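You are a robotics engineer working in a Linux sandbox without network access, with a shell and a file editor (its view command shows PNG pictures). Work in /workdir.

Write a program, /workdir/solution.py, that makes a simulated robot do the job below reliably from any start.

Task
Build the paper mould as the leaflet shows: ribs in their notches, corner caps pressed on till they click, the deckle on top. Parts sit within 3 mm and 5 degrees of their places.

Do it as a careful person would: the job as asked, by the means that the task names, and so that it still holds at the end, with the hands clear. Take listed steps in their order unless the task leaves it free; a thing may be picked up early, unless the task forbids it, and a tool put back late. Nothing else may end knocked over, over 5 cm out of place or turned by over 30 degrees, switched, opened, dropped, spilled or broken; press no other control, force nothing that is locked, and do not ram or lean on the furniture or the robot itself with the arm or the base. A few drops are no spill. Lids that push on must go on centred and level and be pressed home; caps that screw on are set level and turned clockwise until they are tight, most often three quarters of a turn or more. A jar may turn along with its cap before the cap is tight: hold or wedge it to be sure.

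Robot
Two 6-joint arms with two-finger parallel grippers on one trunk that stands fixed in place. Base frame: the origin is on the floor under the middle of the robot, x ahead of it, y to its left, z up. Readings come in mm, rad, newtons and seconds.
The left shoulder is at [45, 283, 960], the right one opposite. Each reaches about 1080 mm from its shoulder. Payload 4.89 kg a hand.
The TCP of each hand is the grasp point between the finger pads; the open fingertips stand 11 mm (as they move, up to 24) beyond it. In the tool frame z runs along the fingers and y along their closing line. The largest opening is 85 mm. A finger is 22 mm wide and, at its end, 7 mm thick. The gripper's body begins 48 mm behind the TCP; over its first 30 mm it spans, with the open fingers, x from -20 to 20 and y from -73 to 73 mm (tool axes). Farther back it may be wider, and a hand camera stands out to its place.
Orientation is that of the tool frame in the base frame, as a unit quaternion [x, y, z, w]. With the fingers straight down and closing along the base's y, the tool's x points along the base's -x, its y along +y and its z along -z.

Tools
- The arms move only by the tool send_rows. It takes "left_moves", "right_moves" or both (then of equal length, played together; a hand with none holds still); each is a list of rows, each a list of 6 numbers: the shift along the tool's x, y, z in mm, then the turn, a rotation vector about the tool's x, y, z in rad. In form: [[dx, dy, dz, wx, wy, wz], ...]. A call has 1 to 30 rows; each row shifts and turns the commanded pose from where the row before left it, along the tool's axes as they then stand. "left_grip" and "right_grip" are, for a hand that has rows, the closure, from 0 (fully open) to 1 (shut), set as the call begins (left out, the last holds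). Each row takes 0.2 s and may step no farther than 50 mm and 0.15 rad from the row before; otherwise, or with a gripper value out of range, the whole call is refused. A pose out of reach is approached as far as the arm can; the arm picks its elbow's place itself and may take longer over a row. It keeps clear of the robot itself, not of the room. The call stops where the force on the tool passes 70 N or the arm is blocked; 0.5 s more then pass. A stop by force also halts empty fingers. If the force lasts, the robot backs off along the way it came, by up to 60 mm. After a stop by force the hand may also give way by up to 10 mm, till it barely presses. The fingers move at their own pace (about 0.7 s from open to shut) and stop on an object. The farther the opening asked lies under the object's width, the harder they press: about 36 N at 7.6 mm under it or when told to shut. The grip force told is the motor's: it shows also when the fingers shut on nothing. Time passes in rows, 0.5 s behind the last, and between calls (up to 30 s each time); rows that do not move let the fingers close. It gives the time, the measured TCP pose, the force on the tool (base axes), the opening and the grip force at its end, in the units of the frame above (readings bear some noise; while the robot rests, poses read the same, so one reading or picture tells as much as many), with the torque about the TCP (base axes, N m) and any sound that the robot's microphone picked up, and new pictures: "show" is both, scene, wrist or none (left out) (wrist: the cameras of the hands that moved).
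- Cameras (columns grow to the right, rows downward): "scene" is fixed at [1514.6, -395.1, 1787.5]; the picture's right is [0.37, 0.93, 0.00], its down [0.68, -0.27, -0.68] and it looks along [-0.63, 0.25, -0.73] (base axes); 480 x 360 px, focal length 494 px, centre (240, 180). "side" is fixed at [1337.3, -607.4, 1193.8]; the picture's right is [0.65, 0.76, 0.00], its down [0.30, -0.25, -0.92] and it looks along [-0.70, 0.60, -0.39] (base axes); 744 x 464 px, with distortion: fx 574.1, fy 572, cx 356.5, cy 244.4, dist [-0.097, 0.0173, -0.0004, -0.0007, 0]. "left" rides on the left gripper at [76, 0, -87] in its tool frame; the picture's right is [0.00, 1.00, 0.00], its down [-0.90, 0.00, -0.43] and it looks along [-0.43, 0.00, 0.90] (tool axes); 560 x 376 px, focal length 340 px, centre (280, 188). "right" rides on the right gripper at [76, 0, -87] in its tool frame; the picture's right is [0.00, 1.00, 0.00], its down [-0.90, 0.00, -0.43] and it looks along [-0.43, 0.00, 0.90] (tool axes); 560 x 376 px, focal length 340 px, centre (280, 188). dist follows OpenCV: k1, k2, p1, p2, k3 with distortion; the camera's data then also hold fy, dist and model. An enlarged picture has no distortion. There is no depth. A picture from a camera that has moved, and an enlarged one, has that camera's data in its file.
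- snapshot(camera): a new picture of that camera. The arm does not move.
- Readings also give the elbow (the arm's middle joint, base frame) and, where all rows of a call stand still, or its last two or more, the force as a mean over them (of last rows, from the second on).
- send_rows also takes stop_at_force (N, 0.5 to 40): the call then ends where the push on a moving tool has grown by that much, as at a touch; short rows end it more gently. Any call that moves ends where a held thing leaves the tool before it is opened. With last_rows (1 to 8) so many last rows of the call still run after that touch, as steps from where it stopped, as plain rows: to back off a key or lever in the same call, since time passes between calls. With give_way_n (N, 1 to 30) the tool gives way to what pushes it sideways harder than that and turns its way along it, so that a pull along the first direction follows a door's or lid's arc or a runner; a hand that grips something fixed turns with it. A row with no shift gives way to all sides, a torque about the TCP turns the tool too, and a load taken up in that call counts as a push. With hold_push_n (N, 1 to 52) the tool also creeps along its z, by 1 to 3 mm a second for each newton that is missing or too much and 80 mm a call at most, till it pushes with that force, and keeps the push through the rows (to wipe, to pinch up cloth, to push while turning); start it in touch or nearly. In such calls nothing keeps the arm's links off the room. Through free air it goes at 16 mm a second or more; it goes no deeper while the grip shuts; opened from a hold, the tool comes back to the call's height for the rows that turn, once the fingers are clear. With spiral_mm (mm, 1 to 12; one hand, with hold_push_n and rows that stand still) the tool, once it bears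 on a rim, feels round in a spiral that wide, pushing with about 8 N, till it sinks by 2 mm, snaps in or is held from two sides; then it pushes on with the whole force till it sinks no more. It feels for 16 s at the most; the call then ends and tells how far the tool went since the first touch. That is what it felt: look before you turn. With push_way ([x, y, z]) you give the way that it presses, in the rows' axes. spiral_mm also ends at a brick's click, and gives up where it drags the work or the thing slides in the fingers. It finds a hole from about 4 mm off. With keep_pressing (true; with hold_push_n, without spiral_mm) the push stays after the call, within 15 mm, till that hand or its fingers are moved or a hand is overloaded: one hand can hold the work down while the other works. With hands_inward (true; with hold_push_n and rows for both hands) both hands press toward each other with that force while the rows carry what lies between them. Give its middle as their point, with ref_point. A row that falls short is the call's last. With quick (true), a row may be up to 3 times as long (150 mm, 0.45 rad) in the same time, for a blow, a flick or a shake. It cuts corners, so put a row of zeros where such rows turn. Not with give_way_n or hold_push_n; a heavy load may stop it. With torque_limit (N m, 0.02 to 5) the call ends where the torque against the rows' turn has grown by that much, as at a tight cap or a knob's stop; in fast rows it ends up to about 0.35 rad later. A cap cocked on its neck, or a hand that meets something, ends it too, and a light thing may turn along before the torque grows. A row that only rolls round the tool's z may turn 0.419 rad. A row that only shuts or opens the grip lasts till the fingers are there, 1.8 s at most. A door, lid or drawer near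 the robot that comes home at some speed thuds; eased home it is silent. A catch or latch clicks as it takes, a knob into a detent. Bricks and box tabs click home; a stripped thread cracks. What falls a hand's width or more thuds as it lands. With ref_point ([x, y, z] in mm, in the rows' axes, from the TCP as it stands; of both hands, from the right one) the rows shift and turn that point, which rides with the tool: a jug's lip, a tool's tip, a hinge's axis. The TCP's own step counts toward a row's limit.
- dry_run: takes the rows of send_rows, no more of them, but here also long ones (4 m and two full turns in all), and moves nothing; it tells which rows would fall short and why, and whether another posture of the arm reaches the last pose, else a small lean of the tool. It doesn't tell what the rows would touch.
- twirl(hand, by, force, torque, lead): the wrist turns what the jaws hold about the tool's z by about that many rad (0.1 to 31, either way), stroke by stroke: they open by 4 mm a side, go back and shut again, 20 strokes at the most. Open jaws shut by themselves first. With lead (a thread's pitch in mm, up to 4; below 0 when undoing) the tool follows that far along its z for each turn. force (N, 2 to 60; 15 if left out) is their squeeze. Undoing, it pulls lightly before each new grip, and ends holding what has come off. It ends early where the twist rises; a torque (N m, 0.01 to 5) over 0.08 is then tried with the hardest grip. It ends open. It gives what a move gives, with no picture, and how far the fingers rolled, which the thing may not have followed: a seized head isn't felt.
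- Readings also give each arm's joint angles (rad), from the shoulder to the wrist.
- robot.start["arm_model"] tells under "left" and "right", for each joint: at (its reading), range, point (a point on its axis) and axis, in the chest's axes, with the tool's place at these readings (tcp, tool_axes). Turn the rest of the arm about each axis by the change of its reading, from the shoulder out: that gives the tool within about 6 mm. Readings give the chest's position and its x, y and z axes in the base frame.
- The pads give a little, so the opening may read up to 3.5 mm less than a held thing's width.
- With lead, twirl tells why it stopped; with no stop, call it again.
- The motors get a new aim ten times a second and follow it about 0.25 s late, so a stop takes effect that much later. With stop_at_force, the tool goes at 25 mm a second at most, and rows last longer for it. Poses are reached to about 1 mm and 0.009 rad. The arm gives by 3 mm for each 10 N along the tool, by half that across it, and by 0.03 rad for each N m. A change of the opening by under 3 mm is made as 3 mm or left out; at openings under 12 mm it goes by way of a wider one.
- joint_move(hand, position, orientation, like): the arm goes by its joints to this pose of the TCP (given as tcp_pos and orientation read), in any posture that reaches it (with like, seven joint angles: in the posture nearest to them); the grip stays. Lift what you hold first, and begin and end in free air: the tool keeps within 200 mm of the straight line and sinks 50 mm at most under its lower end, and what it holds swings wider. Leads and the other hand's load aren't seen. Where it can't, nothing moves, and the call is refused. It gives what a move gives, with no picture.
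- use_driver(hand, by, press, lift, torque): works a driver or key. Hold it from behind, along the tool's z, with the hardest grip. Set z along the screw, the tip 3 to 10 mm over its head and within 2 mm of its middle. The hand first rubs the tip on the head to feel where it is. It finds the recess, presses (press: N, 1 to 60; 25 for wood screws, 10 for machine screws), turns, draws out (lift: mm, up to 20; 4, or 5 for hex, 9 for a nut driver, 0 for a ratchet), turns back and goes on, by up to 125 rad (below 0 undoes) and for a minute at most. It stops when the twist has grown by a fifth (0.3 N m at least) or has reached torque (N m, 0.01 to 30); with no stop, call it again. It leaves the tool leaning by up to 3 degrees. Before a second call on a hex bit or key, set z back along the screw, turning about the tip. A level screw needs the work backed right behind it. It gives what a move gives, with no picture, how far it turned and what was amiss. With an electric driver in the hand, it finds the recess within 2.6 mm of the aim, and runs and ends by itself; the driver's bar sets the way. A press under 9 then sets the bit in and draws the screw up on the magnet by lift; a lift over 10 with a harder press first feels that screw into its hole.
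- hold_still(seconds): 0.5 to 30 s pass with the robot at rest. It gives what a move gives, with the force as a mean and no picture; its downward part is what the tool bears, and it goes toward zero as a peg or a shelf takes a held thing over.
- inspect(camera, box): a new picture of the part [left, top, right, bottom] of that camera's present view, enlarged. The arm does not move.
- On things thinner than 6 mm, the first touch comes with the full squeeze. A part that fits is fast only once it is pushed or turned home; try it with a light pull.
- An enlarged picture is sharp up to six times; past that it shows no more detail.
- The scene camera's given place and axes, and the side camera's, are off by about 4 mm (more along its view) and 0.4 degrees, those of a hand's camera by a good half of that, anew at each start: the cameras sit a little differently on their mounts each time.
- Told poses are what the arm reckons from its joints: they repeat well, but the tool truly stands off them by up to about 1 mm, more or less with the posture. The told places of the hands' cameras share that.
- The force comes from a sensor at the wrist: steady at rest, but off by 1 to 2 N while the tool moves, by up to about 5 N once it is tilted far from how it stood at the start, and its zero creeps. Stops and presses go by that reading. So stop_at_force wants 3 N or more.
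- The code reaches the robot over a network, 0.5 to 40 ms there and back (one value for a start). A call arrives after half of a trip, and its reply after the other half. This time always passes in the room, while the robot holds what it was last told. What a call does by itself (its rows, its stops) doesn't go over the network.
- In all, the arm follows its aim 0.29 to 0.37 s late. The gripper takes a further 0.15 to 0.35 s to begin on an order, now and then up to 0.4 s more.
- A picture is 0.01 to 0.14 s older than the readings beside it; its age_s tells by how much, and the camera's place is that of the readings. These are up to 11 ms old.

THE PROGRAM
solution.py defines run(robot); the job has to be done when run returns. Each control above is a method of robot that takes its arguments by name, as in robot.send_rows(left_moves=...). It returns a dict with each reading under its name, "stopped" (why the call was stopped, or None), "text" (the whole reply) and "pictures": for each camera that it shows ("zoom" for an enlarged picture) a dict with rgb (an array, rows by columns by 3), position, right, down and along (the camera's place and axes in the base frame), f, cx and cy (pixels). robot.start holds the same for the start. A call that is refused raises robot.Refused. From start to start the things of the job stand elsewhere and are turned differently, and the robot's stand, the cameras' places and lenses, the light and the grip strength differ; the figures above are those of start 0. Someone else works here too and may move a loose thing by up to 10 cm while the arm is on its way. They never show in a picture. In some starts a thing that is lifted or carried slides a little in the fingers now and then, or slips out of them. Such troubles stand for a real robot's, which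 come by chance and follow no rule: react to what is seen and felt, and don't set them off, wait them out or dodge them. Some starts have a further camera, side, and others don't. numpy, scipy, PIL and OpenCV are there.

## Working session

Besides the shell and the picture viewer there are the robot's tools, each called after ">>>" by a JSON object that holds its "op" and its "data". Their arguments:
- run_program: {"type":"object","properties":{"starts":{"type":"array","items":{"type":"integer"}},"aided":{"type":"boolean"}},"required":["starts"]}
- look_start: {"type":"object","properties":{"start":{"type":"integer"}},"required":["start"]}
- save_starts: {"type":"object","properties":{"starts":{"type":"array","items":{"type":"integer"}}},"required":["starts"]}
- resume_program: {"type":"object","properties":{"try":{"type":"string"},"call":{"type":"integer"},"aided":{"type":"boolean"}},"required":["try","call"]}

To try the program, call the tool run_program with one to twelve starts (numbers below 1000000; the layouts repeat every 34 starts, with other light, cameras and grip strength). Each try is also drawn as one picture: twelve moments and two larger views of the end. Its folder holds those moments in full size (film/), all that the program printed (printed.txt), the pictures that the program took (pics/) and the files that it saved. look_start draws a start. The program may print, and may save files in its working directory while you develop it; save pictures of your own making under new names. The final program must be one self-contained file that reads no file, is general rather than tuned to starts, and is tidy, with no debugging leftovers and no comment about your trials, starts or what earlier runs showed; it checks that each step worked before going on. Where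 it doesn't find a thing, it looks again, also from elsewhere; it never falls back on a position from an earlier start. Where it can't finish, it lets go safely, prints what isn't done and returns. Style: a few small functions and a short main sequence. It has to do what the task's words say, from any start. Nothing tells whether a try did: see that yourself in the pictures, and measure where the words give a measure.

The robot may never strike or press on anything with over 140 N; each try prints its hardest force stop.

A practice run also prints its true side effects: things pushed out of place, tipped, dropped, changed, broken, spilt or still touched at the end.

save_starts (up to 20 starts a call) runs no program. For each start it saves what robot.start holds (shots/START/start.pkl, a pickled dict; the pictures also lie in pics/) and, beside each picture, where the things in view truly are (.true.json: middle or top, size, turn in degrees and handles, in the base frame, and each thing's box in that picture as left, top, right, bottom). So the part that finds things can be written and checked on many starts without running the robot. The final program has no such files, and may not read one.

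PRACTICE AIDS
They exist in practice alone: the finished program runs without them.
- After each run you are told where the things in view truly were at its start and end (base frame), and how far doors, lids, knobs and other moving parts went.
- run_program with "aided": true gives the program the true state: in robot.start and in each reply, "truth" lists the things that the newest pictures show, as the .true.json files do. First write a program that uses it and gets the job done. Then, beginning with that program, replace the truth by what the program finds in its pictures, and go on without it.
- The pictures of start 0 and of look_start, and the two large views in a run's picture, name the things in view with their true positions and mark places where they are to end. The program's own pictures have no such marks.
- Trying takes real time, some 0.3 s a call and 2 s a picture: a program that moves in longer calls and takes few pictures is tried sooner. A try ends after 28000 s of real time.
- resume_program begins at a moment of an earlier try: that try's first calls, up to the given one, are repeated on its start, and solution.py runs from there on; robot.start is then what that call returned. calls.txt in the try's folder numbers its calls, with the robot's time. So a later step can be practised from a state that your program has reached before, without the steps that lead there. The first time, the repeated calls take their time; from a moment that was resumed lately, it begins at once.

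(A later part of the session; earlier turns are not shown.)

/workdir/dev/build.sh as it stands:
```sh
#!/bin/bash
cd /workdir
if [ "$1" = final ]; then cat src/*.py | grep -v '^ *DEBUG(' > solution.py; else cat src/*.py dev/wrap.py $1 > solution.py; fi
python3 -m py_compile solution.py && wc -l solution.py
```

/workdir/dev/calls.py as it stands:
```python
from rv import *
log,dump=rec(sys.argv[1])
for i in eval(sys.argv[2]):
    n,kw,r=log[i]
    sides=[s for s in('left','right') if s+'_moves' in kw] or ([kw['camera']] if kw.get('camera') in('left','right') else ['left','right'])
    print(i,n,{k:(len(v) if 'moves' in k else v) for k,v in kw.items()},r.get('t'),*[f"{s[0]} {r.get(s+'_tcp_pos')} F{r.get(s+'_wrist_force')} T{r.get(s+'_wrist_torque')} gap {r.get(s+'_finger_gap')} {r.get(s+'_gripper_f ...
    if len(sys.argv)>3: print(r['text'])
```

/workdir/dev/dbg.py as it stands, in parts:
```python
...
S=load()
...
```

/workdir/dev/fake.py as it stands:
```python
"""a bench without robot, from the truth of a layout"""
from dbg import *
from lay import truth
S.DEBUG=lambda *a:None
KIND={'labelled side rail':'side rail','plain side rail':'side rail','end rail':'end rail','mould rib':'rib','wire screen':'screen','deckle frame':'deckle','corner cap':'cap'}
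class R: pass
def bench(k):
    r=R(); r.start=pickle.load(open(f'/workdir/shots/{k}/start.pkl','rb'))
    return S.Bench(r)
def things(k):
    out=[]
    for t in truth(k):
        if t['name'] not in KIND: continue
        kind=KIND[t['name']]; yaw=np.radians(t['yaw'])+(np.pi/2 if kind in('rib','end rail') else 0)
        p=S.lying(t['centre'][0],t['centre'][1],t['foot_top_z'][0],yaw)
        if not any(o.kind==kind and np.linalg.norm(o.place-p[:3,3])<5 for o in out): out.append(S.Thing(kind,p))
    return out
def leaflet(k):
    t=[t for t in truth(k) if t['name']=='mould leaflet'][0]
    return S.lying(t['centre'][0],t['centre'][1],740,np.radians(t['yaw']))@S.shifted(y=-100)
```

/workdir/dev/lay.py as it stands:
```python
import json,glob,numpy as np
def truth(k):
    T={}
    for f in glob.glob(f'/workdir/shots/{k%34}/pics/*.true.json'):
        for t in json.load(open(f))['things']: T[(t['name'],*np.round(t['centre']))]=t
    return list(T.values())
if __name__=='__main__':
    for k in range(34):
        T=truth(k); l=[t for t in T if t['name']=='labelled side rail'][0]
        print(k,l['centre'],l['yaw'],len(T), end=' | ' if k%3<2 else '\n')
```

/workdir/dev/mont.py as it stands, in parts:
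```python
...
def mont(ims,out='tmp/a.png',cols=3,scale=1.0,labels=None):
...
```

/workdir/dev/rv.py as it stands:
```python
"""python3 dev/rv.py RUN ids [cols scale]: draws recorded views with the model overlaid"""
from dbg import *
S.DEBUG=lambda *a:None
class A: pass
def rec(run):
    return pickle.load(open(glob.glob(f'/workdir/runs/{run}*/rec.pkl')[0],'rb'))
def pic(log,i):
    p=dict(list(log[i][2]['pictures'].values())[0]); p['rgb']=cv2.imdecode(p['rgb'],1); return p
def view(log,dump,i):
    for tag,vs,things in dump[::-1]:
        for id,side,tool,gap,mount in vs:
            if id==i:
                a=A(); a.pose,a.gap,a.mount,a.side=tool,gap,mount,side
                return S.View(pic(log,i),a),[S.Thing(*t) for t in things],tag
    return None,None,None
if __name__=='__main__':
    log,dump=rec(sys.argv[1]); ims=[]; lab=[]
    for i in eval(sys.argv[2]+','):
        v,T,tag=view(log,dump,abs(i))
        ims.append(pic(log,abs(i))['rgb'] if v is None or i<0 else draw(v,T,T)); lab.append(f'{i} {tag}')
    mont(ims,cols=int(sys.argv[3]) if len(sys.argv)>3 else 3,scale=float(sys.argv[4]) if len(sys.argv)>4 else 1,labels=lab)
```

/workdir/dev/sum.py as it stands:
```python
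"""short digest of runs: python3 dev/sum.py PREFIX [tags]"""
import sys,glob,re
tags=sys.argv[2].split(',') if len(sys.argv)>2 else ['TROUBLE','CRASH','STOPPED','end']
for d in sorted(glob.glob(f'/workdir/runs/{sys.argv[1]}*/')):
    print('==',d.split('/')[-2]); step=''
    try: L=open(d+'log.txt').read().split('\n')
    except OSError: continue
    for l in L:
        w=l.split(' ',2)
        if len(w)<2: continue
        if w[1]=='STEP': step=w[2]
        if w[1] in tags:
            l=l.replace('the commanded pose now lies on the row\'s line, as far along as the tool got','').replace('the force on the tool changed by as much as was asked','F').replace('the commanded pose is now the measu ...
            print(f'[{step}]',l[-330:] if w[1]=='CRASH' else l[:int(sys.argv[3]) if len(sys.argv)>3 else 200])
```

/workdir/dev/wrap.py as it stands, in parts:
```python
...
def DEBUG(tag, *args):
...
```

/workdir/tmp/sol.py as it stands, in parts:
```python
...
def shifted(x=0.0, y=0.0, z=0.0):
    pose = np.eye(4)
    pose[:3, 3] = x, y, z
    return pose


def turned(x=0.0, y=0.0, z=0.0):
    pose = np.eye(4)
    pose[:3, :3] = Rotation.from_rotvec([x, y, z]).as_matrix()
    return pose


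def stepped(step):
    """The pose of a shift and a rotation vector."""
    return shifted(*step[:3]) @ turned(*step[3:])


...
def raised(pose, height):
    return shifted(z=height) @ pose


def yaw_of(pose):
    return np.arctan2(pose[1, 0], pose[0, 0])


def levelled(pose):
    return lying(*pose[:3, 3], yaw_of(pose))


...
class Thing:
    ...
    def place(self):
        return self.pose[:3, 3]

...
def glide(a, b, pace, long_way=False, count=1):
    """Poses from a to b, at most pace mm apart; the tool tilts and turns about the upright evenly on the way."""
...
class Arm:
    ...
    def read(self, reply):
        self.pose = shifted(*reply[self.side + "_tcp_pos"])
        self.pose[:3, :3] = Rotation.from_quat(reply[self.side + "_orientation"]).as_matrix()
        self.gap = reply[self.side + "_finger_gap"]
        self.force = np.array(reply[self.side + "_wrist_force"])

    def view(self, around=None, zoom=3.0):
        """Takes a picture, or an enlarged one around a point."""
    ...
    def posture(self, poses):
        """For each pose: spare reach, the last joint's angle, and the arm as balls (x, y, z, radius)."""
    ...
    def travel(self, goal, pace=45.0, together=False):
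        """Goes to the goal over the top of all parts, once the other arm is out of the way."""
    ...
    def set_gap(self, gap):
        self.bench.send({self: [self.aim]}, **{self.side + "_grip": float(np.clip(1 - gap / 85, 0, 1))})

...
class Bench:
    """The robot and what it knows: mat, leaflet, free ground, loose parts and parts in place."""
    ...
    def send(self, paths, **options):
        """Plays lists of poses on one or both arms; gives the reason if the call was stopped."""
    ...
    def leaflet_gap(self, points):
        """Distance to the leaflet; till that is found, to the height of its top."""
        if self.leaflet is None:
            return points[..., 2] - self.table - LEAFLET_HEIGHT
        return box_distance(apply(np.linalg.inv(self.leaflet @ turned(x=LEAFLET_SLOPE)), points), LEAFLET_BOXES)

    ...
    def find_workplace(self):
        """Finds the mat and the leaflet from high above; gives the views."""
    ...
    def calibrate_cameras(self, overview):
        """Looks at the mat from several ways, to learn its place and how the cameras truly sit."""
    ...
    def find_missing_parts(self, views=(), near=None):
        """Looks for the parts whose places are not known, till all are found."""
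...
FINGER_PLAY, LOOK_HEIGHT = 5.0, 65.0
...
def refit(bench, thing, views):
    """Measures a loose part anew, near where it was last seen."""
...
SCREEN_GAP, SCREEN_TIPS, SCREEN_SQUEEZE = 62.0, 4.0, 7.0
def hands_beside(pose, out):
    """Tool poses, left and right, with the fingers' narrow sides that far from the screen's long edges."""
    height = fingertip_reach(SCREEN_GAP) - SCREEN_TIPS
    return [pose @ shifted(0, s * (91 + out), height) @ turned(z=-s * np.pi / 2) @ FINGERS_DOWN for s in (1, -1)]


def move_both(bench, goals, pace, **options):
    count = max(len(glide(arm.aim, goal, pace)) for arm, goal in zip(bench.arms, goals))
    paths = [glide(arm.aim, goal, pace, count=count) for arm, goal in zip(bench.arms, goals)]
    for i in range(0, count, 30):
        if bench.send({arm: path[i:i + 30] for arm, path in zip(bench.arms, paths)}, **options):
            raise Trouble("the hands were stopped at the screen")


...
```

```bash
cd /workdir && cat > dev/p7.py <<'E'
def _run(robot):
    bench = Bench(robot); DEBUG("bench", bench)
    overview = bench.find_workplace()
    bench.find_missing_parts(overview + bench.calibrate_cameras(overview))
    screen = [p for p in bench.loose if p.kind == "screen"][0]
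    N = {650: 10, 700: 18, 750: 30}[int(round(bench.mat.place[0] / 50) * 50)]
    if np.cos(yaw_of(screen.pose)) < 0: screen.pose = screen.pose @ turned(z=np.pi)
    for arm, pose in zip(bench.arms, hands_beside(levelled(screen.pose), 8)):
        arm.travel(raised(pose, 90), together=True)
        arm.set_gap(SCREEN_GAP)
    refit(bench, screen, [arm.view() for arm in bench.arms])
    screen.pose = levelled(screen.pose)
    move_both(bench, [raised(pose, 25) for pose in hands_beside(screen.pose, 4)], 20.0)
    move_both(bench, hands_beside(screen.pose, 4), 4.0, stop_at_force=7)
    def show(tag):
        DEBUG(tag, [a.pose[:3, 3] for a in bench.arms], [a.force for a in bench.arms], np.linalg.norm(bench.arms[0].pose[:3, 3] - bench.arms[1].pose[:3, 3]), bench.heard.split("]]")[-1])
    show("before")
    def go(change, n, ref):
        paths = {a: glide(a.aim, change @ a.aim, 50, count=n) for a in bench.arms}
        o = dict(ref_point=[-91.0, 0, 0]) if ref else {}
        try: bench.send(paths, hold_push_n=N, hands_inward=True, **o)
        except robot.Refused as e: DEBUG("refused", e)
        show("go")
    go(np.eye(4), 8, False)
    go(np.eye(4), 4, True)
    go(shifted(z=34), 5, True)
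    for k in range(2):
        go(shifted(120, -30, 0), 12, True)
        go(np.eye(4), 3, True)
        views = [a.view() for a in bench.arms]
        go(shifted(-120, 30, 0), 12, True)
    for k in range(3): go(shifted(0.7, 0.7, 0), 4, True)
    go(shifted(z=-33), 12, True)
    move_both(bench, [arm.aim @ shifted(x=12) for arm in bench.arms], 2.0)
    show("open")
    move_both(bench, [raised(arm.aim, LOOK_HEIGHT) for arm in bench.arms], 20.0)
E
dev/build.sh dev/p7.py
```

```text
1401 solution.py
```

>>> {"op": "run_program", "data": {"starts": [0,3,5]}}

```text
start 0: the program ran to its end; ended at 118 s after 72 calls; force stops 0; side effects: none; picture: runs/015_start0/film.png
truly, at the start (base frame, mm): labelled side rail middle [650.0, -49.0, 759.0], turned 0.0 degrees; plain side rail middle [685.0, -174.0, 757.0], turned -178.0 degrees; end rail middle [490.0, -113.0, 751.0], turned 15.0 degrees; end rail middle [426.0, -101.0, 751.0], turned 0.0 degrees; mould rib middle [637.0, -121.0, 747.0], turned 85.0 degrees; mould rib middle [745.0, 102.0, 749.0], turned -162.0 degrees; mould rib middle [883.0, -118.0, 747.0], turned -14.0 degrees; mould rib middle [968.0, -133.0, 747.0], turned -154.0 degrees; wire screen middle [350.0, 85.0, 757.0], turned -5.0 degrees; deckle frame middle [912.0, 69.0, 746.0], turned -1.0 degrees; corner cap middle [343.0, -36.0, 748.0], turned 53.0 degrees; corner cap middle [656.0, -4.0, 750.0], turned -149.0 degrees; corner cap middle [383.0, -116.0, 748.0], turned -163.0 degrees; corner cap middle [621.0, 67.0, 750.0], turned -63.0 degrees; mould leaflet middle [694.0, 328.0, 873.0], turned 8.0 degrees
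truly, at the end (base frame, mm): labelled side rail middle [650.0, -49.0, 759.0], turned 0.0 degrees; plain side rail middle [685.0, -174.0, 757.0], turned -178.0 degrees; end rail middle [490.0, -113.0, 751.0], turned 15.0 degrees; end rail middle [426.0, -101.0, 751.0], turned 0.0 degrees; mould rib middle [637.0, -121.0, 747.0], turned 85.0 degrees; mould rib middle [745.0, 102.0, 749.0], turned -162.0 degrees; mould rib middle [883.0, -118.0, 747.0], turned -14.0 degrees; mould rib middle [968.0, -133.0, 747.0], turned -154.0 degrees; wire screen middle [352.0, 87.0, 757.0], turned -5.0 degrees; deckle frame middle [912.0, 69.0, 746.0], turned -1.0 degrees; corner cap middle [343.0, -36.0, 748.0], turned 53.0 degrees; corner cap middle [656.0, -4.0, 750.0], turned -149.0 degrees; corner cap middle [383.0, -116.0, 748.0], turned -163.0 degrees; corner cap middle [621.0, 67.0, 750.0], turned -63.0 degrees; wire rest middle [350.0, 85.0, 748.0], turned -5.0 degrees; mould leaflet middle [694.0, 328.0, 873.0], turned 8.0 degrees

start 3: the program ran to its end; ended at 116 s after 72 calls; force stops 0; side effects: none; picture: runs/015_start3/film.png
truly, at the start (base frame, mm): labelled side rail middle [700.0, -99.0, 759.0], turned 0.0 degrees; plain side rail middle [695.0, -195.0, 757.0], turned -178.0 degrees; end rail middle [532.0, -150.0, 751.0], turned 1.0 degrees; end rail middle [459.0, -158.0, 751.0], turned -9.0 degrees; mould rib middle [754.0, -22.0, 749.0], turned -124.0 degrees; mould rib middle [630.0, 2.0, 749.0], turned -152.0 degrees; mould rib middle [899.0, -217.0, 747.0], turned -118.0 degrees; mould rib middle [1083.0, -202.0, 747.0], turned 141.0 degrees; wire screen middle [412.0, 32.0, 757.0], turned -3.0 degrees; deckle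 frame middle [1006.0, 47.0, 746.0], turned 19.0 degrees; corner cap middle [570.0, -134.0, 748.0], turned 4.0 degrees; corner cap middle [656.0, -244.0, 748.0], turned -39.0 degrees; corner cap middle [648.0, -155.0, 748.0], turned 22.0 degrees; corner cap middle [356.0, -135.0, 748.0], turned 110.0 degrees; mould leaflet middle [596.0, 260.0, 873.0], turned -7.0 degrees
truly, at the end (base frame, mm): labelled side rail middle [700.0, -99.0, 759.0], turned 0.0 degrees; plain side rail middle [695.0, -195.0, 757.0], turned -178.0 degrees; end rail middle [532.0, -150.0, 751.0], turned 1.0 degrees; end rail middle [459.0, -158.0, 751.0], turned -9.0 degrees; mould rib middle [754.0, -22.0, 749.0], turned -124.0 degrees; mould rib middle [630.0, 2.0, 749.0], turned -152.0 degrees; mould rib middle [899.0, -217.0, 747.0], turned -118.0 degrees; mould rib middle [1083.0, -202.0, 747.0], turned 141.0 degrees; wire screen middle [414.0, 33.0, 757.0], turned -3.0 degrees; deckle frame middle [1006.0, 47.0, 746.0], turned 19.0 degrees; corner cap middle [570.0, -134.0, 748.0], turned 4.0 degrees; corner cap middle [656.0, -244.0, 748.0], turned -39.0 degrees; corner cap middle [648.0, -155.0, 748.0], turned 22.0 degrees; corner cap middle [356.0, -135.0, 748.0], turned 110.0 degrees; wire rest middle [412.0, 31.0, 748.0], turned -3.0 degrees; mould leaflet middle [596.0, 266.0, 873.0], turned -8.0 degrees

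start 5: the program ran to its end; ended at 123 s after 72 calls; force stops 0; side effects: none; picture: runs/015_start5/film.png
truly, at the start (base frame, mm): labelled side rail middle [750.0, 1.0, 759.0], turned 0.0 degrees; plain side rail middle [750.0, -105.0, 757.0], turned 180.0 degrees; end rail middle [577.0, -57.0, 751.0], turned 0.0 degrees; end rail middle [535.0, -69.0, 751.0], turned -2.0 degrees; mould rib middle [793.0, 83.0, 749.0], turned 134.0 degrees; mould rib middle [725.0, -45.0, 747.0], turned -86.0 degrees; mould rib middle [923.0, -91.0, 747.0], turned 144.0 degrees; mould rib middle [1019.0, -87.0, 747.0], turned -10.0 degrees; wire screen middle [522.0, 135.0, 757.0], turned -5.0 degrees; deckle frame middle [1053.0, 99.0, 746.0], turned -3.0 degrees; corner cap middle [786.0, -162.0, 748.0], turned -125.0 degrees; corner cap middle [486.0, 13.0, 748.0], turned 92.0 degrees; corner cap middle [668.0, -152.0, 748.0], turned -121.0 degrees; corner cap middle [430.0, 1.0, 748.0], turned -62.0 degrees; mould leaflet middle [805.0, 382.0, 873.0], turned -4.0 degrees
truly, at the end (base frame, mm): labelled side rail middle [750.0, 1.0, 759.0], turned 0.0 degrees; plain side rail middle [750.0, -105.0, 757.0], turned 180.0 degrees; end rail middle [577.0, -57.0, 751.0], turned 0.0 degrees; end rail middle [535.0, -69.0, 751.0], turned -2.0 degrees; mould rib middle [793.0, 83.0, 749.0], turned 134.0 degrees; mould rib middle [725.0, -45.0, 747.0], turned -86.0 degrees; mould rib middle [923.0, -91.0, 747.0], turned 144.0 degrees; mould rib middle [1019.0, -87.0, 747.0], turned -10.0 degrees; wire screen middle [525.0, 137.0, 757.0], turned -5.0 degrees; deckle frame middle [1053.0, 99.0, 746.0], turned -3.0 degrees; corner cap middle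 [786.0, -162.0, 748.0], turned -125.0 degrees; corner cap middle [486.0, 13.0, 748.0], turned 92.0 degrees; corner cap middle [668.0, -152.0, 748.0], turned -121.0 degrees; corner cap middle [430.0, 1.0, 748.0], turned -62.0 degrees; wire rest middle [522.0, 135.0, 748.0], turned -5.0 degrees; mould leaflet middle [805.0, 382.0, 873.0], turned -4.0 degrees
```

```bash
cd /workdir && python3 dev/sum.py 015_start3 before,go,open,refused,CRASH,STOPPED 330;  python3 dev/sum.py 015_start5 before,go,open,refused,CRASH,STOPPED 180; python3 dev/sum.py 015_start0 go 180 | head -6
```

```text
== 015_start3
[] #53 before ([415.4 125.7 769.2] [406.3 -63.6 770.9]) ([0.7 0.5 1.5] [-0.3  0.1  0.2]) 189.53 
[] #54 go ([415.  121.7 769.1] [406.5 -59.8 769.9]) ([ 0.9 20.1  3.7] [ -1.5 -18.6   3.6]) 181.70 
[] #55 go ([415.1 121.7 769. ] [406.5 -59.8 769.8]) ([-0.3 17.6  3.6] [ -1.9 -18.3   3.3]) 181.71 
[] #56 go ([415.1 121.8 802. ] [406.5 -59.7 802.9]) ([ 0.8 16.6 -0.3] [ -1.8 -16.4  -0.1]) 181.71 
[] #57 go ([535.   92.4 801.8] [526.1 -89.2 802.9]) ([ 0.  17.   0.1] [ -1.6 -16.8   0.1]) 181.82 
[] #58 go ([535.4  92.3 801.9] [526.5 -89.2 802.8]) ([ 0.2 18.3  0.2] [ -1.4 -17.9   0.4]) 181.72 
[] #61 go ([415.3 121.  802. ] [406.3 -60.3 802.5]) ([-0.5 18.4 -0.5] [ -1.4 -18.7  -0.3]) 181.52 
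[] #62 go ([535.   92.7 802. ] [526.2 -89.1 803.4]) ([ 0.8 18.   0. ] [ -2.2 -17.4   0. ]) 182.02 
[] #63 go ([535.2  92.6 802.1] [526.3 -89.2 803.4]) ([ 0.4 18.   0.1] [ -1.8 -18.4   0. ]) 182.02 
[] #66 go ([415.  121.7 801.6] [406.1 -59.8 802.7]) ([ 0.4 19.7  0. ] [ -2.  -20.4   0.5]) 181.72 
[] #67 go ([415.7 121.9 801.8] [407.1 -59.3 802.6]) ([ 0.6 18.5  0. ] [ -2.2 -19.3   0. ]) 181.41 
[] #68 go ([416.6 123.  802.2] [408.  -58.4 803.2]) ([ 0.2 17.7 -0.7] [ -1.2 -18.1  -0.9]) 181.61 
[] #69 go ([417.4 123.3 802.4] [408.5 -58.  802.7]) ([ 0.3 18.2 -0.7] [ -0.4 -18.7  -0.5]) 181.52 
[] #70 go ([417.4 123.6 769.1] [408.2 -57.8 770. ]) ([ 0.3 18.8  2.4] [ -0.9 -19.9   1.2]) 181.64 
[] #71 open ([418.3 130.6 769.6] [408.5 -64.3 770.7]) ([ 0.5 -0.5  0.7] [-0.6  0.1  1. ]) 195.15 
== 015_start5
[] #53 before ([530.6 230.1 770.4] [514.1  40.  769.9]) ([ 0.1 -0.3  0.1] [ 0.3 -0.2  0.7]) 190.82 
[] #54 go ([530.8 225.  770.4] [515.4  44.5 770.1]) ([ 3.4 30.   2.4] [ -2.7 -28.3   6.2]) 181.16 
[] #55 go ([530.8 225.  770.4] [515.4  44.4 770. ]) ([ 2.7 30.1  2.4] [ -2.2 -28.2   6.6]) 181.26 
[] #56 go ([530.8 224.7 803.5] [515.   44.  800.4]) ([ 2.3 29.6 -0.5] [ -1.9 -29.9  -1.5]) 181.42 
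[] #57 go ([651.6 195.2 804.3] [635.9  14.5 800.9]) ([ 1.9 28.5 -0.3] [ -2.6 -29.2  -1.1]) 181.41 
[] #58 go ([651.4 195.1 804. ] [635.8  14.4 800.8]) ([ 1.8 29.  -0.3] [ -2.8 -29.7  -0.9]) 181.40 
[] #61 go ([531.3 224.9 803.4] [515.4  44.3 800.7]) ([ 2.  30.1 -0.8] [ -1.2 -31.7  -1.8]) 181.32 
[] #62 go ([651.5 194.9 803.9] [635.7  14.3 801.2]) ([ 2.1 29.4 -0.2] [ -2.7 -29.8  -0.9]) 181.31 
[] #63 go ([651.4 195.  803.9] [635.7  14.4 801.1]) ([ 2.  29.4 -0.3] [ -2.6 -29.9  -0.8]) 181.30 
[] #66 go ([531.1 225.2 803.7] [515.5  44.5 800.7]) ([ 2.9 29.2 -0.4] [ -1.4 -30.   -0.9]) 181.40 
[] #67 go ([531.5 225.8 803.7] [516.   45.2 800.8]) ([ 2.9 28.8 -0.5] [ -1.6 -29.9  -1.2]) 181.29 
[] #68 go ([532.8 226.2 803.6] [517.2  45.7 800.6]) ([ 2.5 29.5 -0.2] [ -2.3 -30.6  -0.1]) 181.20 
[] #69 go ([533.2 226.9 803.6] [517.7  46.2 800.7]) ([ 2.5 29.  -0.3] [ -2.7 -30.5  -0.4]) 181.39 
[] #70 go ([533.7 226.8 770.4] [518.2  46.  770.1]) ([ 2.4 30.4  1.3] [ -0.6 -31.3   5.8]) 181.46 
[] #71 open ([533.5 229.6 770.3] [517.   44.5 770.3]) ([ 0.1 -0.5  0. ] [ 0.6 -0.1  0.2]) 185.83 
== 015_start0
[] #54 go ([357.3 175.5 769.8] [342.3  -5.7 769.3]) ([0.2 9.8 0. ] [ -0.3 -10.3   2.5]) 181.82 
[] #55 go ([357.3 175.5 769.8] [342.4  -5.7 769.3]) ([0.2 9.9 1. ] [ -0.2 -10.2   2.5]) 181.81 
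[] #56 go ([357.  175.3 803.2] [342.2  -5.9 802.3]) ([-0.2  9.8 -0.5] [ -0.5 -10.6  -0.9]) 181.81 
[] #57 go ([477.4 145.6 803.3] [462.5 -35.3 803. ]) ([ 0.1 10.5 -0.3] [ -0.5 -10.8  -0.4]) 181.51 
[] #58 go ([477.5 145.3 803.5] [462.7 -35.6 803.1]) ([ 0.5  8.7 -0.2] [-0.7 -9.9 -0.2]) 181.50 
```

```bash
cd /workdir && python3 - <<'E'
import sys; sys.path.insert(0,'dev')
from fake import *
from rv import rec
import glob
fs=sorted(glob.glob('runs/015_start3/film/*.png'))
ims=[cv2.imread(f) for f in fs]; print(ims[0].shape,[f[-8:] for f in fs])
mont([cv2.absdiff(i,ims[0])[:,:,::-1]*2 for i in ims[1:]]+[ims[0][:,:,::-1]],cols=4,scale=0.8,labels=[f[-10:] for f in fs[1:]]+['0'])
log,dump=rec('015_start3'); b=bench(3); b.leaflet=leaflet(3); print(b.leaflet[:3,3])
for i,(n,kw,r) in enumerate(log):
    if n!='send_rows': continue
    for a in b.arms:
        if a.side+'_moves' in kw:
            p=a.pose; P=[]
            for row in kw[a.side+'_moves']: p=p@S.stepped(np.array(row)); P.append(p)
            balls=a.posture(P)[2]; g=b.leaflet_gap(balls[...,:3])-balls[...,3]
            if g.min()<35: print(i,r['t'],a.side,g.min().round(1),np.unravel_index(g.argmin(),g.shape))
        a.read(r)
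E
```

```text
(400, 640, 3) ['0_0s.png', '_13s.png', '_19s.png', '_30s.png', '_42s.png', '_47s.png', '_61s.png', '_76s.png', '_88s.png', '101s.png', '107s.png', '116s.png']
[583.81 160.75 740.  ]
34 51.8 left 29.9 (np.int64(7), np.int64(12))
47 77.2 left 34.2 (np.int64(0), np.int64(4))
52 83.4 left -18.9 (np.int64(3), np.int64(4))
53 85.4 left -31.0 (np.int64(6), np.int64(4))
54 87.7 left -31.0 (np.int64(0), np.int64(4))
55 89.1 left -24.7 (np.int64(0), np.int64(4))
56 90.7 left -22.2 (np.int64(0), np.int64(4))
57 93.8 left -7.0 (np.int64(0), np.int64(4))
58 95.0 left 5.3 (np.int64(0), np.int64(4))
61 98.1 left -8.3 (np.int64(11), np.int64(4))
62 101.2 left -6.5 (np.int64(0), np.int64(4))
63 102.4 left 5.2 (np.int64(0), np.int64(4))
66 105.5 left -7.8 (np.int64(11), np.int64(4))
67 106.9 left -8.8 (np.int64(3), np.int64(4))
68 108.4 left -8.6 (np.int64(3), np.int64(4))
69 109.8 left -9.4 (np.int64(3), np.int64(4))
70 112.8 left -26.7 (np.int64(11), np.int64(4))
71 114.9 left -35.9 (np.int64(6), np.int64(4))
72 116.3 left -27.2 (np.int64(0), np.int64(4))
```

View /workdir/tmp/a.png

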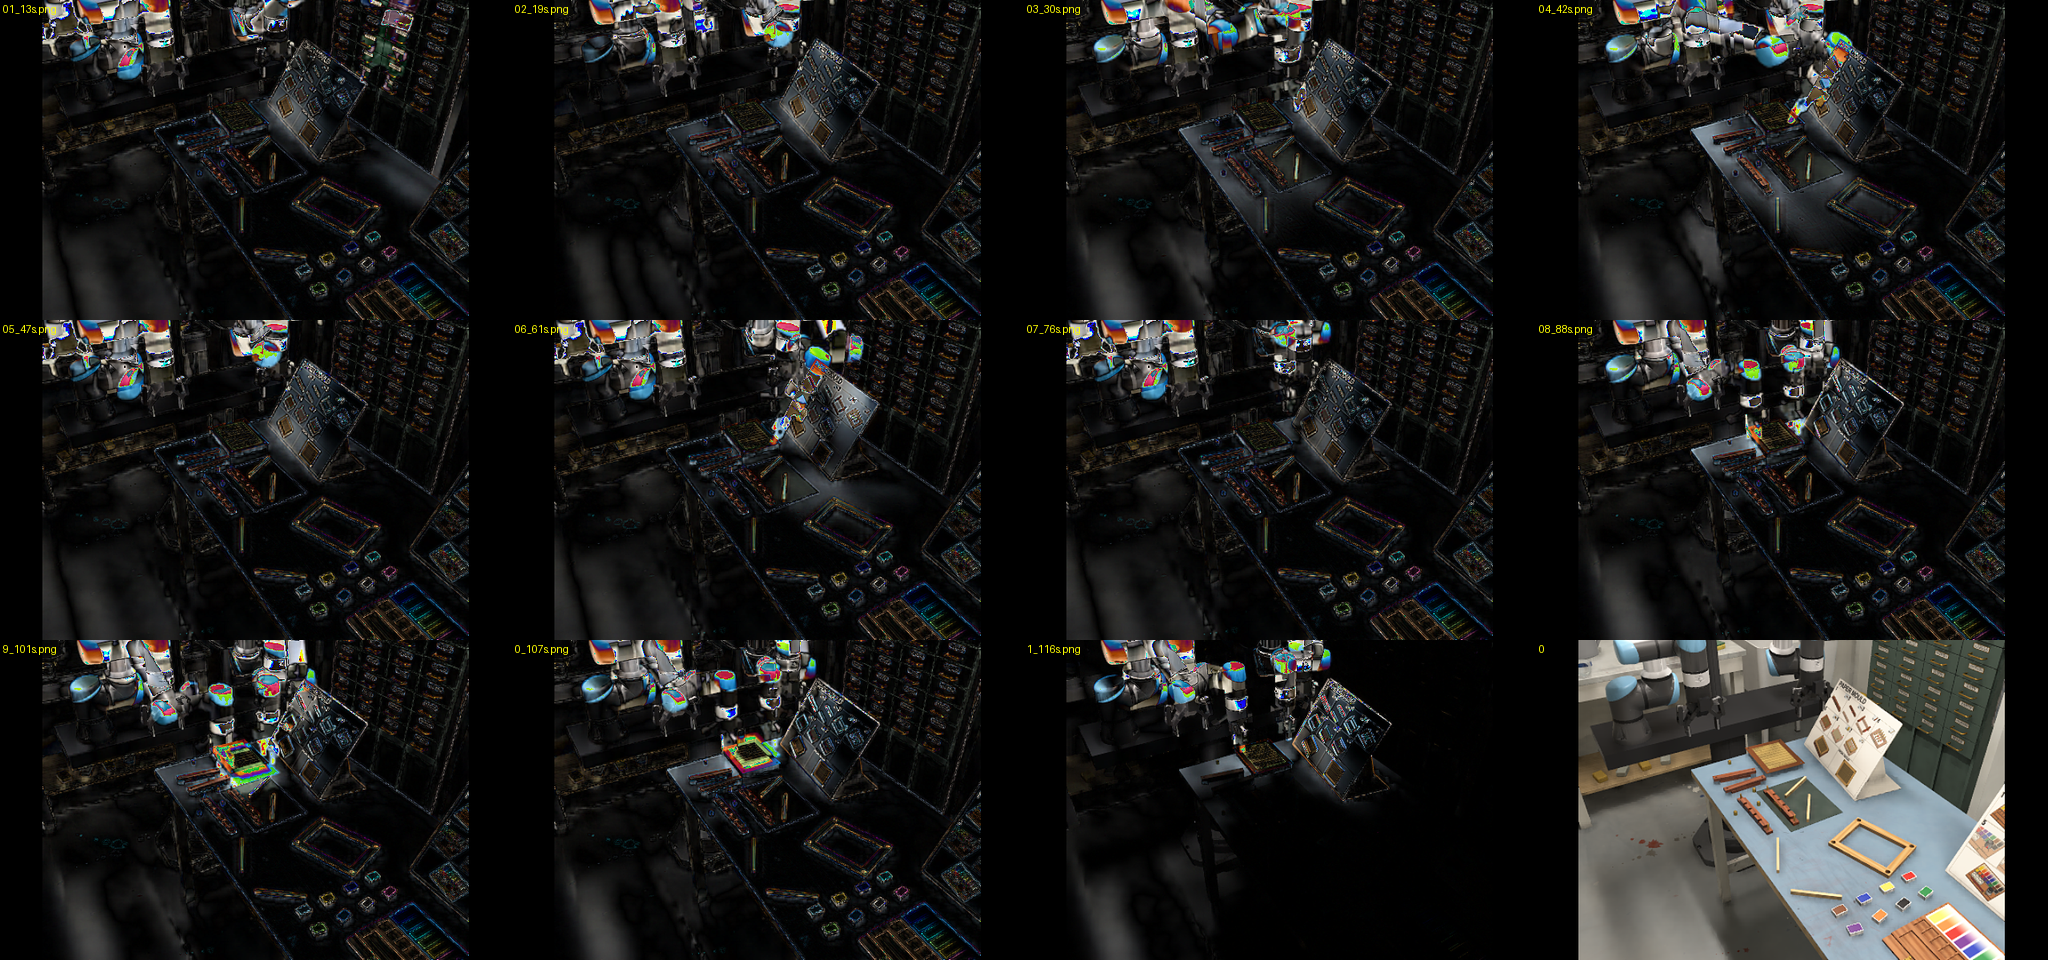

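```bash
cd /workdir && sed -n '/STEP rib 3/,/#218/p' runs/014_start0/log.txt | cut -c1-170 | head -14; python3 dev/calls.py 014_start0 'range(202,206)' | cut -c1-250; sed -n '/STEP plain/,/STEP end rail 2/p' runs/014_start5/log.txt | grep -v settle | cut -c1-130 | tail -32
```

```text
#198 STEP rib 3
#198 fit in rib 3 right P[-0.   0.  26.5][180.   0. 180.]
#200 refit <rib [ 883.8 -117.8  740.3] 76.3> 0.91 (v200)
#204 gripped <rib [ 883.8 -117.8  740.3] 76.3> 0.00 [-0.96 0.02 0.20|2 4 -4.8]
#204 TROUBLE the rib was not taken
#205 put back P[ 884.  -116.9  766.6][-179.9   -0.2 -103.4] 0.00 v205
#216 trials rib 0.92/0.81 0.59/0.36
#216 loose (<screen [349.7  85.7 756.9] -5.2> <deckle [912.2  68.5 739.4] -0.6> <rib [ 968.3 -132.7  740.1] -64.4> <cap [ 733.9 -108.4  739.2] -0.1> <cap [ 383.8 -115.6  
#216 STEP rib 3
#216 fit in rib 3 right P[-0.   0.  26.5][180.   0. 180.]
#218 refit <rib [ 842.5 -156.3  739.6] 76.0> 0.99 (v218)
202 send_rows {'right_moves': 2} 291.2 r [884.4, -116.8, 806.6] F[-0.5, 0.0, -0.2] T[-0.01, -0.05, 0.0] gap 18.4 0.0 
203 send_rows {'right_moves': 8, 'stop_at_force': 7} 293.4 r [884.1, -116.9, 766.6] F[0.6, -0.2, -0.4] T[0.03, 0.09, 0.0] gap 18.4 0.0 
204 send_rows {'right_moves': 1, 'right_grip': 1.0} 294.6 r [884.0, -116.9, 766.6] F[0.6, -0.5, -0.1] T[0.07, 0.1, 0.0] gap 0.0 26.5 
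205 snapshot {'camera': 'right'} None r None FNone TNone gap None None 
#83 built 0.74 [-0.12 0.17 -0.01|-0 -0 1.1] (v82 v83)
#83 align 2 [0.09 -0.21 -0.00|0 0 -2.6] 0.91
#84 lowered 0.40 stopped in row 8 (left hand): the force on the tool changed by as much as was asked; the commanded pose now lies 
#88 built 0.88 [-0.31 0.43 -0.02|-0 0 2.1] (v88)
#88 placed plain side rail 0.97 [-1.28 0.63 0.07|-0 0 -0.1] (v88)
#88 STEP end rail 1
#88 fit in end rail 1 left P[17.  0. 31.][180.   0. 180.]
#90 refit <end rail [576.6 -56.1 739.8] -90.0> 1.00 (v90)
#94 gripped <end rail [576.6 -56.1 739.8] -90.0> 22.10 [-0.20 -1.49 0.66|1 1 2.6]
#97 held <end rail [655.6  69.1 796.1] -91.0> 1.00 [0.78 0.07 0.10|-0 6 -5.8] (v97)
#97 built 0.95 [0.43 -0.31 0.08|-0 -0 -0.6] (v97)
#100 held <end rail [656.2  69.6 769. ] -90.5> 0.98 [-0.08 -0.01 0.06|0 -0 0.1] (v99 v100)
#100 built 0.97 [0.08 -0.03 0.06|-0 0 -0.2] (v99 v100)
#100 align 0 [0.17 0.54 -0.00|0 0 3.0] 1.27
#104 held <end rail [656.8  69.3 768.2] -90.3> 0.98 [-0.03 -0.01 0.02|0 -0 0.4] (v103 v104)
#104 built 0.87 [-0.35 0.12 -0.05|-0 0 1.0] (v103 v104)
#104 align 2 [-0.17 -0.46 -0.00|0 0 0.5] 0.84
#105 lowered 21.98 stopped in row 7 (left hand): the force on the tool changed by as much as was asked; the commanded pose now lie
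#109 held <end rail [656.   69.6 768.4] -90.1> 0.99 [0.03 -0.01 -0.02|0 -1 0.4] (v108 v109)
#109 built 0.95 [0.43 0.00 0.02|-0 -0 -0.4] (v108 v109)
#109 align 0 [0.13 0.73 -0.00|0 0 -1.6] 1.41
#112 held <end rail [657.2  69.7 768. ] -90.2> 0.98 [-0.04 -0.00 0.01|0 -0 0.1] (v111 v112)
#112 built 0.94 [0.24 0.03 0.08|-0 -0 -0.6] (v111 v112)
#112 align 1 [0.06 -0.24 -0.00|0 0 1.2] 0.54
#113 lowered 21.71 stopped in row 6 (left hand): the force on the tool changed by as much as was asked; the commanded pose now lie
#117 held <end rail [656.7  69.6 768.8] -90.2> 0.97 [0.05 -0.01 -0.02|0 -1 0.5] (v116 v117)
#117 built 0.94 [-0.09 -0.16 -0.04|-0 -0 1.1] (v116 v117)
#117 align 0 [0.20 0.07 -0.00|0 0 2.0] 0.39
#118 lowered 1.24 stopped in row 21 (left hand): the force on the tool changed by as much as was asked; the commanded pose now lie
#122 built 0.95 [0.21 0.06 0.01|-0 -0 -3.7] (v122)
#122 placed end rail 1 0.92 [0.79 -0.29 0.05|0 -0 0.4] (v122)
#122 STEP end rail 2
```

```bash
cd /workdir/dev && python3 - <<'E'
from fake import *
for k in range(34):
    T=things(k); s=[t for t in T if t.kind=='screen'][0]; d=[t for t in T if t.kind=='deckle']; l=leaflet(k)
    print(k,'S',s.place.round(),int(np.degrees(S.yaw_of(s.pose))),'D',d and (d[0].place[:2].round(),int(np.degrees(S.yaw_of(d[0].pose)))),'L',l[:2,3].round(),int(np.degrees(S.yaw_of(l))))
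E
```

```text
0 S [350.  85. 756.] -5 D (array([912.,  69.]), -1) L [708. 229.] 8
1 S [368. 120. 756.] -4 D (array([861.,  78.]), 180) L [596. 246.] 2
2 S [380. 123. 756.] -8 D (array([928., 101.]), -165) L [596. 238.] 1
3 S [412.  32. 756.] -3 D (array([1006.,   47.]), 19) L [584. 161.] -7
4 S [420.  56. 756.] 3 D (array([941.,  47.]), -1) L [681. 173.] 0
5 S [522. 135. 756.] -5 D (array([1053.,   99.]), -3) L [798. 282.] -4
6 S [371.  86. 756.] 4 D (array([869.,  62.]), 8) L [601. 222.] 9
7 S [398. 158. 756.] -5 D (array([918., 137.]), -166) L [610. 294.] -2
8 S [324.  21. 756.] 1 D (array([882.,  36.]), -2) L [608. 149.] -5
9 S [315. 113. 756.] -3 D (array([855.,  79.]), 1) L [679. 211.] 3
10 S [443.  44. 756.] 2 D (array([991.,  33.]), 9) L [640. 146.] 2
11 S [411. 151. 756.] 1 D (array([949.,  21.]), 66) L [588. 259.] -4
12 S [384.  82. 756.] -5 D (array([916.,  93.]), 13) L [518. 219.] -1
13 S [335.  16. 756.] 1 D (array([845.,  20.]), 0) L [629. 171.] -1
14 S [425. 145. 756.] 0 D (array([922., 145.]), -5) L [578. 271.] 6
15 S [351.   4. 756.] -4 D (array([782.,   1.]), 96) L [667. 137.] 2
16 S [377. 213. 756.] -9 D (array([912., 195.]), 4) L [653. 352.] -1
17 S [350.  67. 756.] 7 D (array([878.,  51.]), 5) L [575. 192.] -1
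18 S [322.  92. 756.] -1 D (array([885.,  69.]), 1) L [646. 220.] 9
19 S [312.  82. 756.] 8 D (array([864.,  96.]), -12) L [597. 237.] -6
20 S [432. 149. 756.] 4 D (array([977., 136.]), -31) L [771. 283.] -2
21 S [319.  69. 756.] 19 D (array([812.,  33.]), 88) L [660. 204.] 1
22 S [438. 137. 756.] -4 D (array([944., 132.]), 154) L [697. 272.] 2
23 S [397. 121. 756.] 0 D (array([961., 109.]), -13) L [601. 275.] -8
24 S [392. -28. 756.] 2 D (array([960., 123.]), 66) L [581. 103.] 3
25 S [395.  83. 756.] 6 D (array([727.,  85.]), -176) L [645. 207.] -1
26 S [362.  56. 756.] -1 D (array([854.,  54.]), 4) L [687. 191.] 2
27 S [354. 108. 756.] 2 D (array([947., 108.]), -6) L [690. 238.] 2
28 S [359.  29. 756.] -1 D (array([892.,  33.]), -86) L [646. 159.] -1
29 S [337.   1. 756.] 3 D (array([895.,  14.]), 179) L [678. 125.] -2
30 S [388.  94. 756.] 5 D (array([938.,  72.]), 2) L [725. 217.] 3
31 S [473.  42. 756.] -6 D (array([1002.,   18.]), -176) L [704. 167.] 1
32 S [451.  87. 756.] -6 D (array([937.,  69.]), 6) L [772. 232.] 5
33 S [438.  82. 756.] 3 D (array([918., 119.]), -23) L [560. 194.] 1
```

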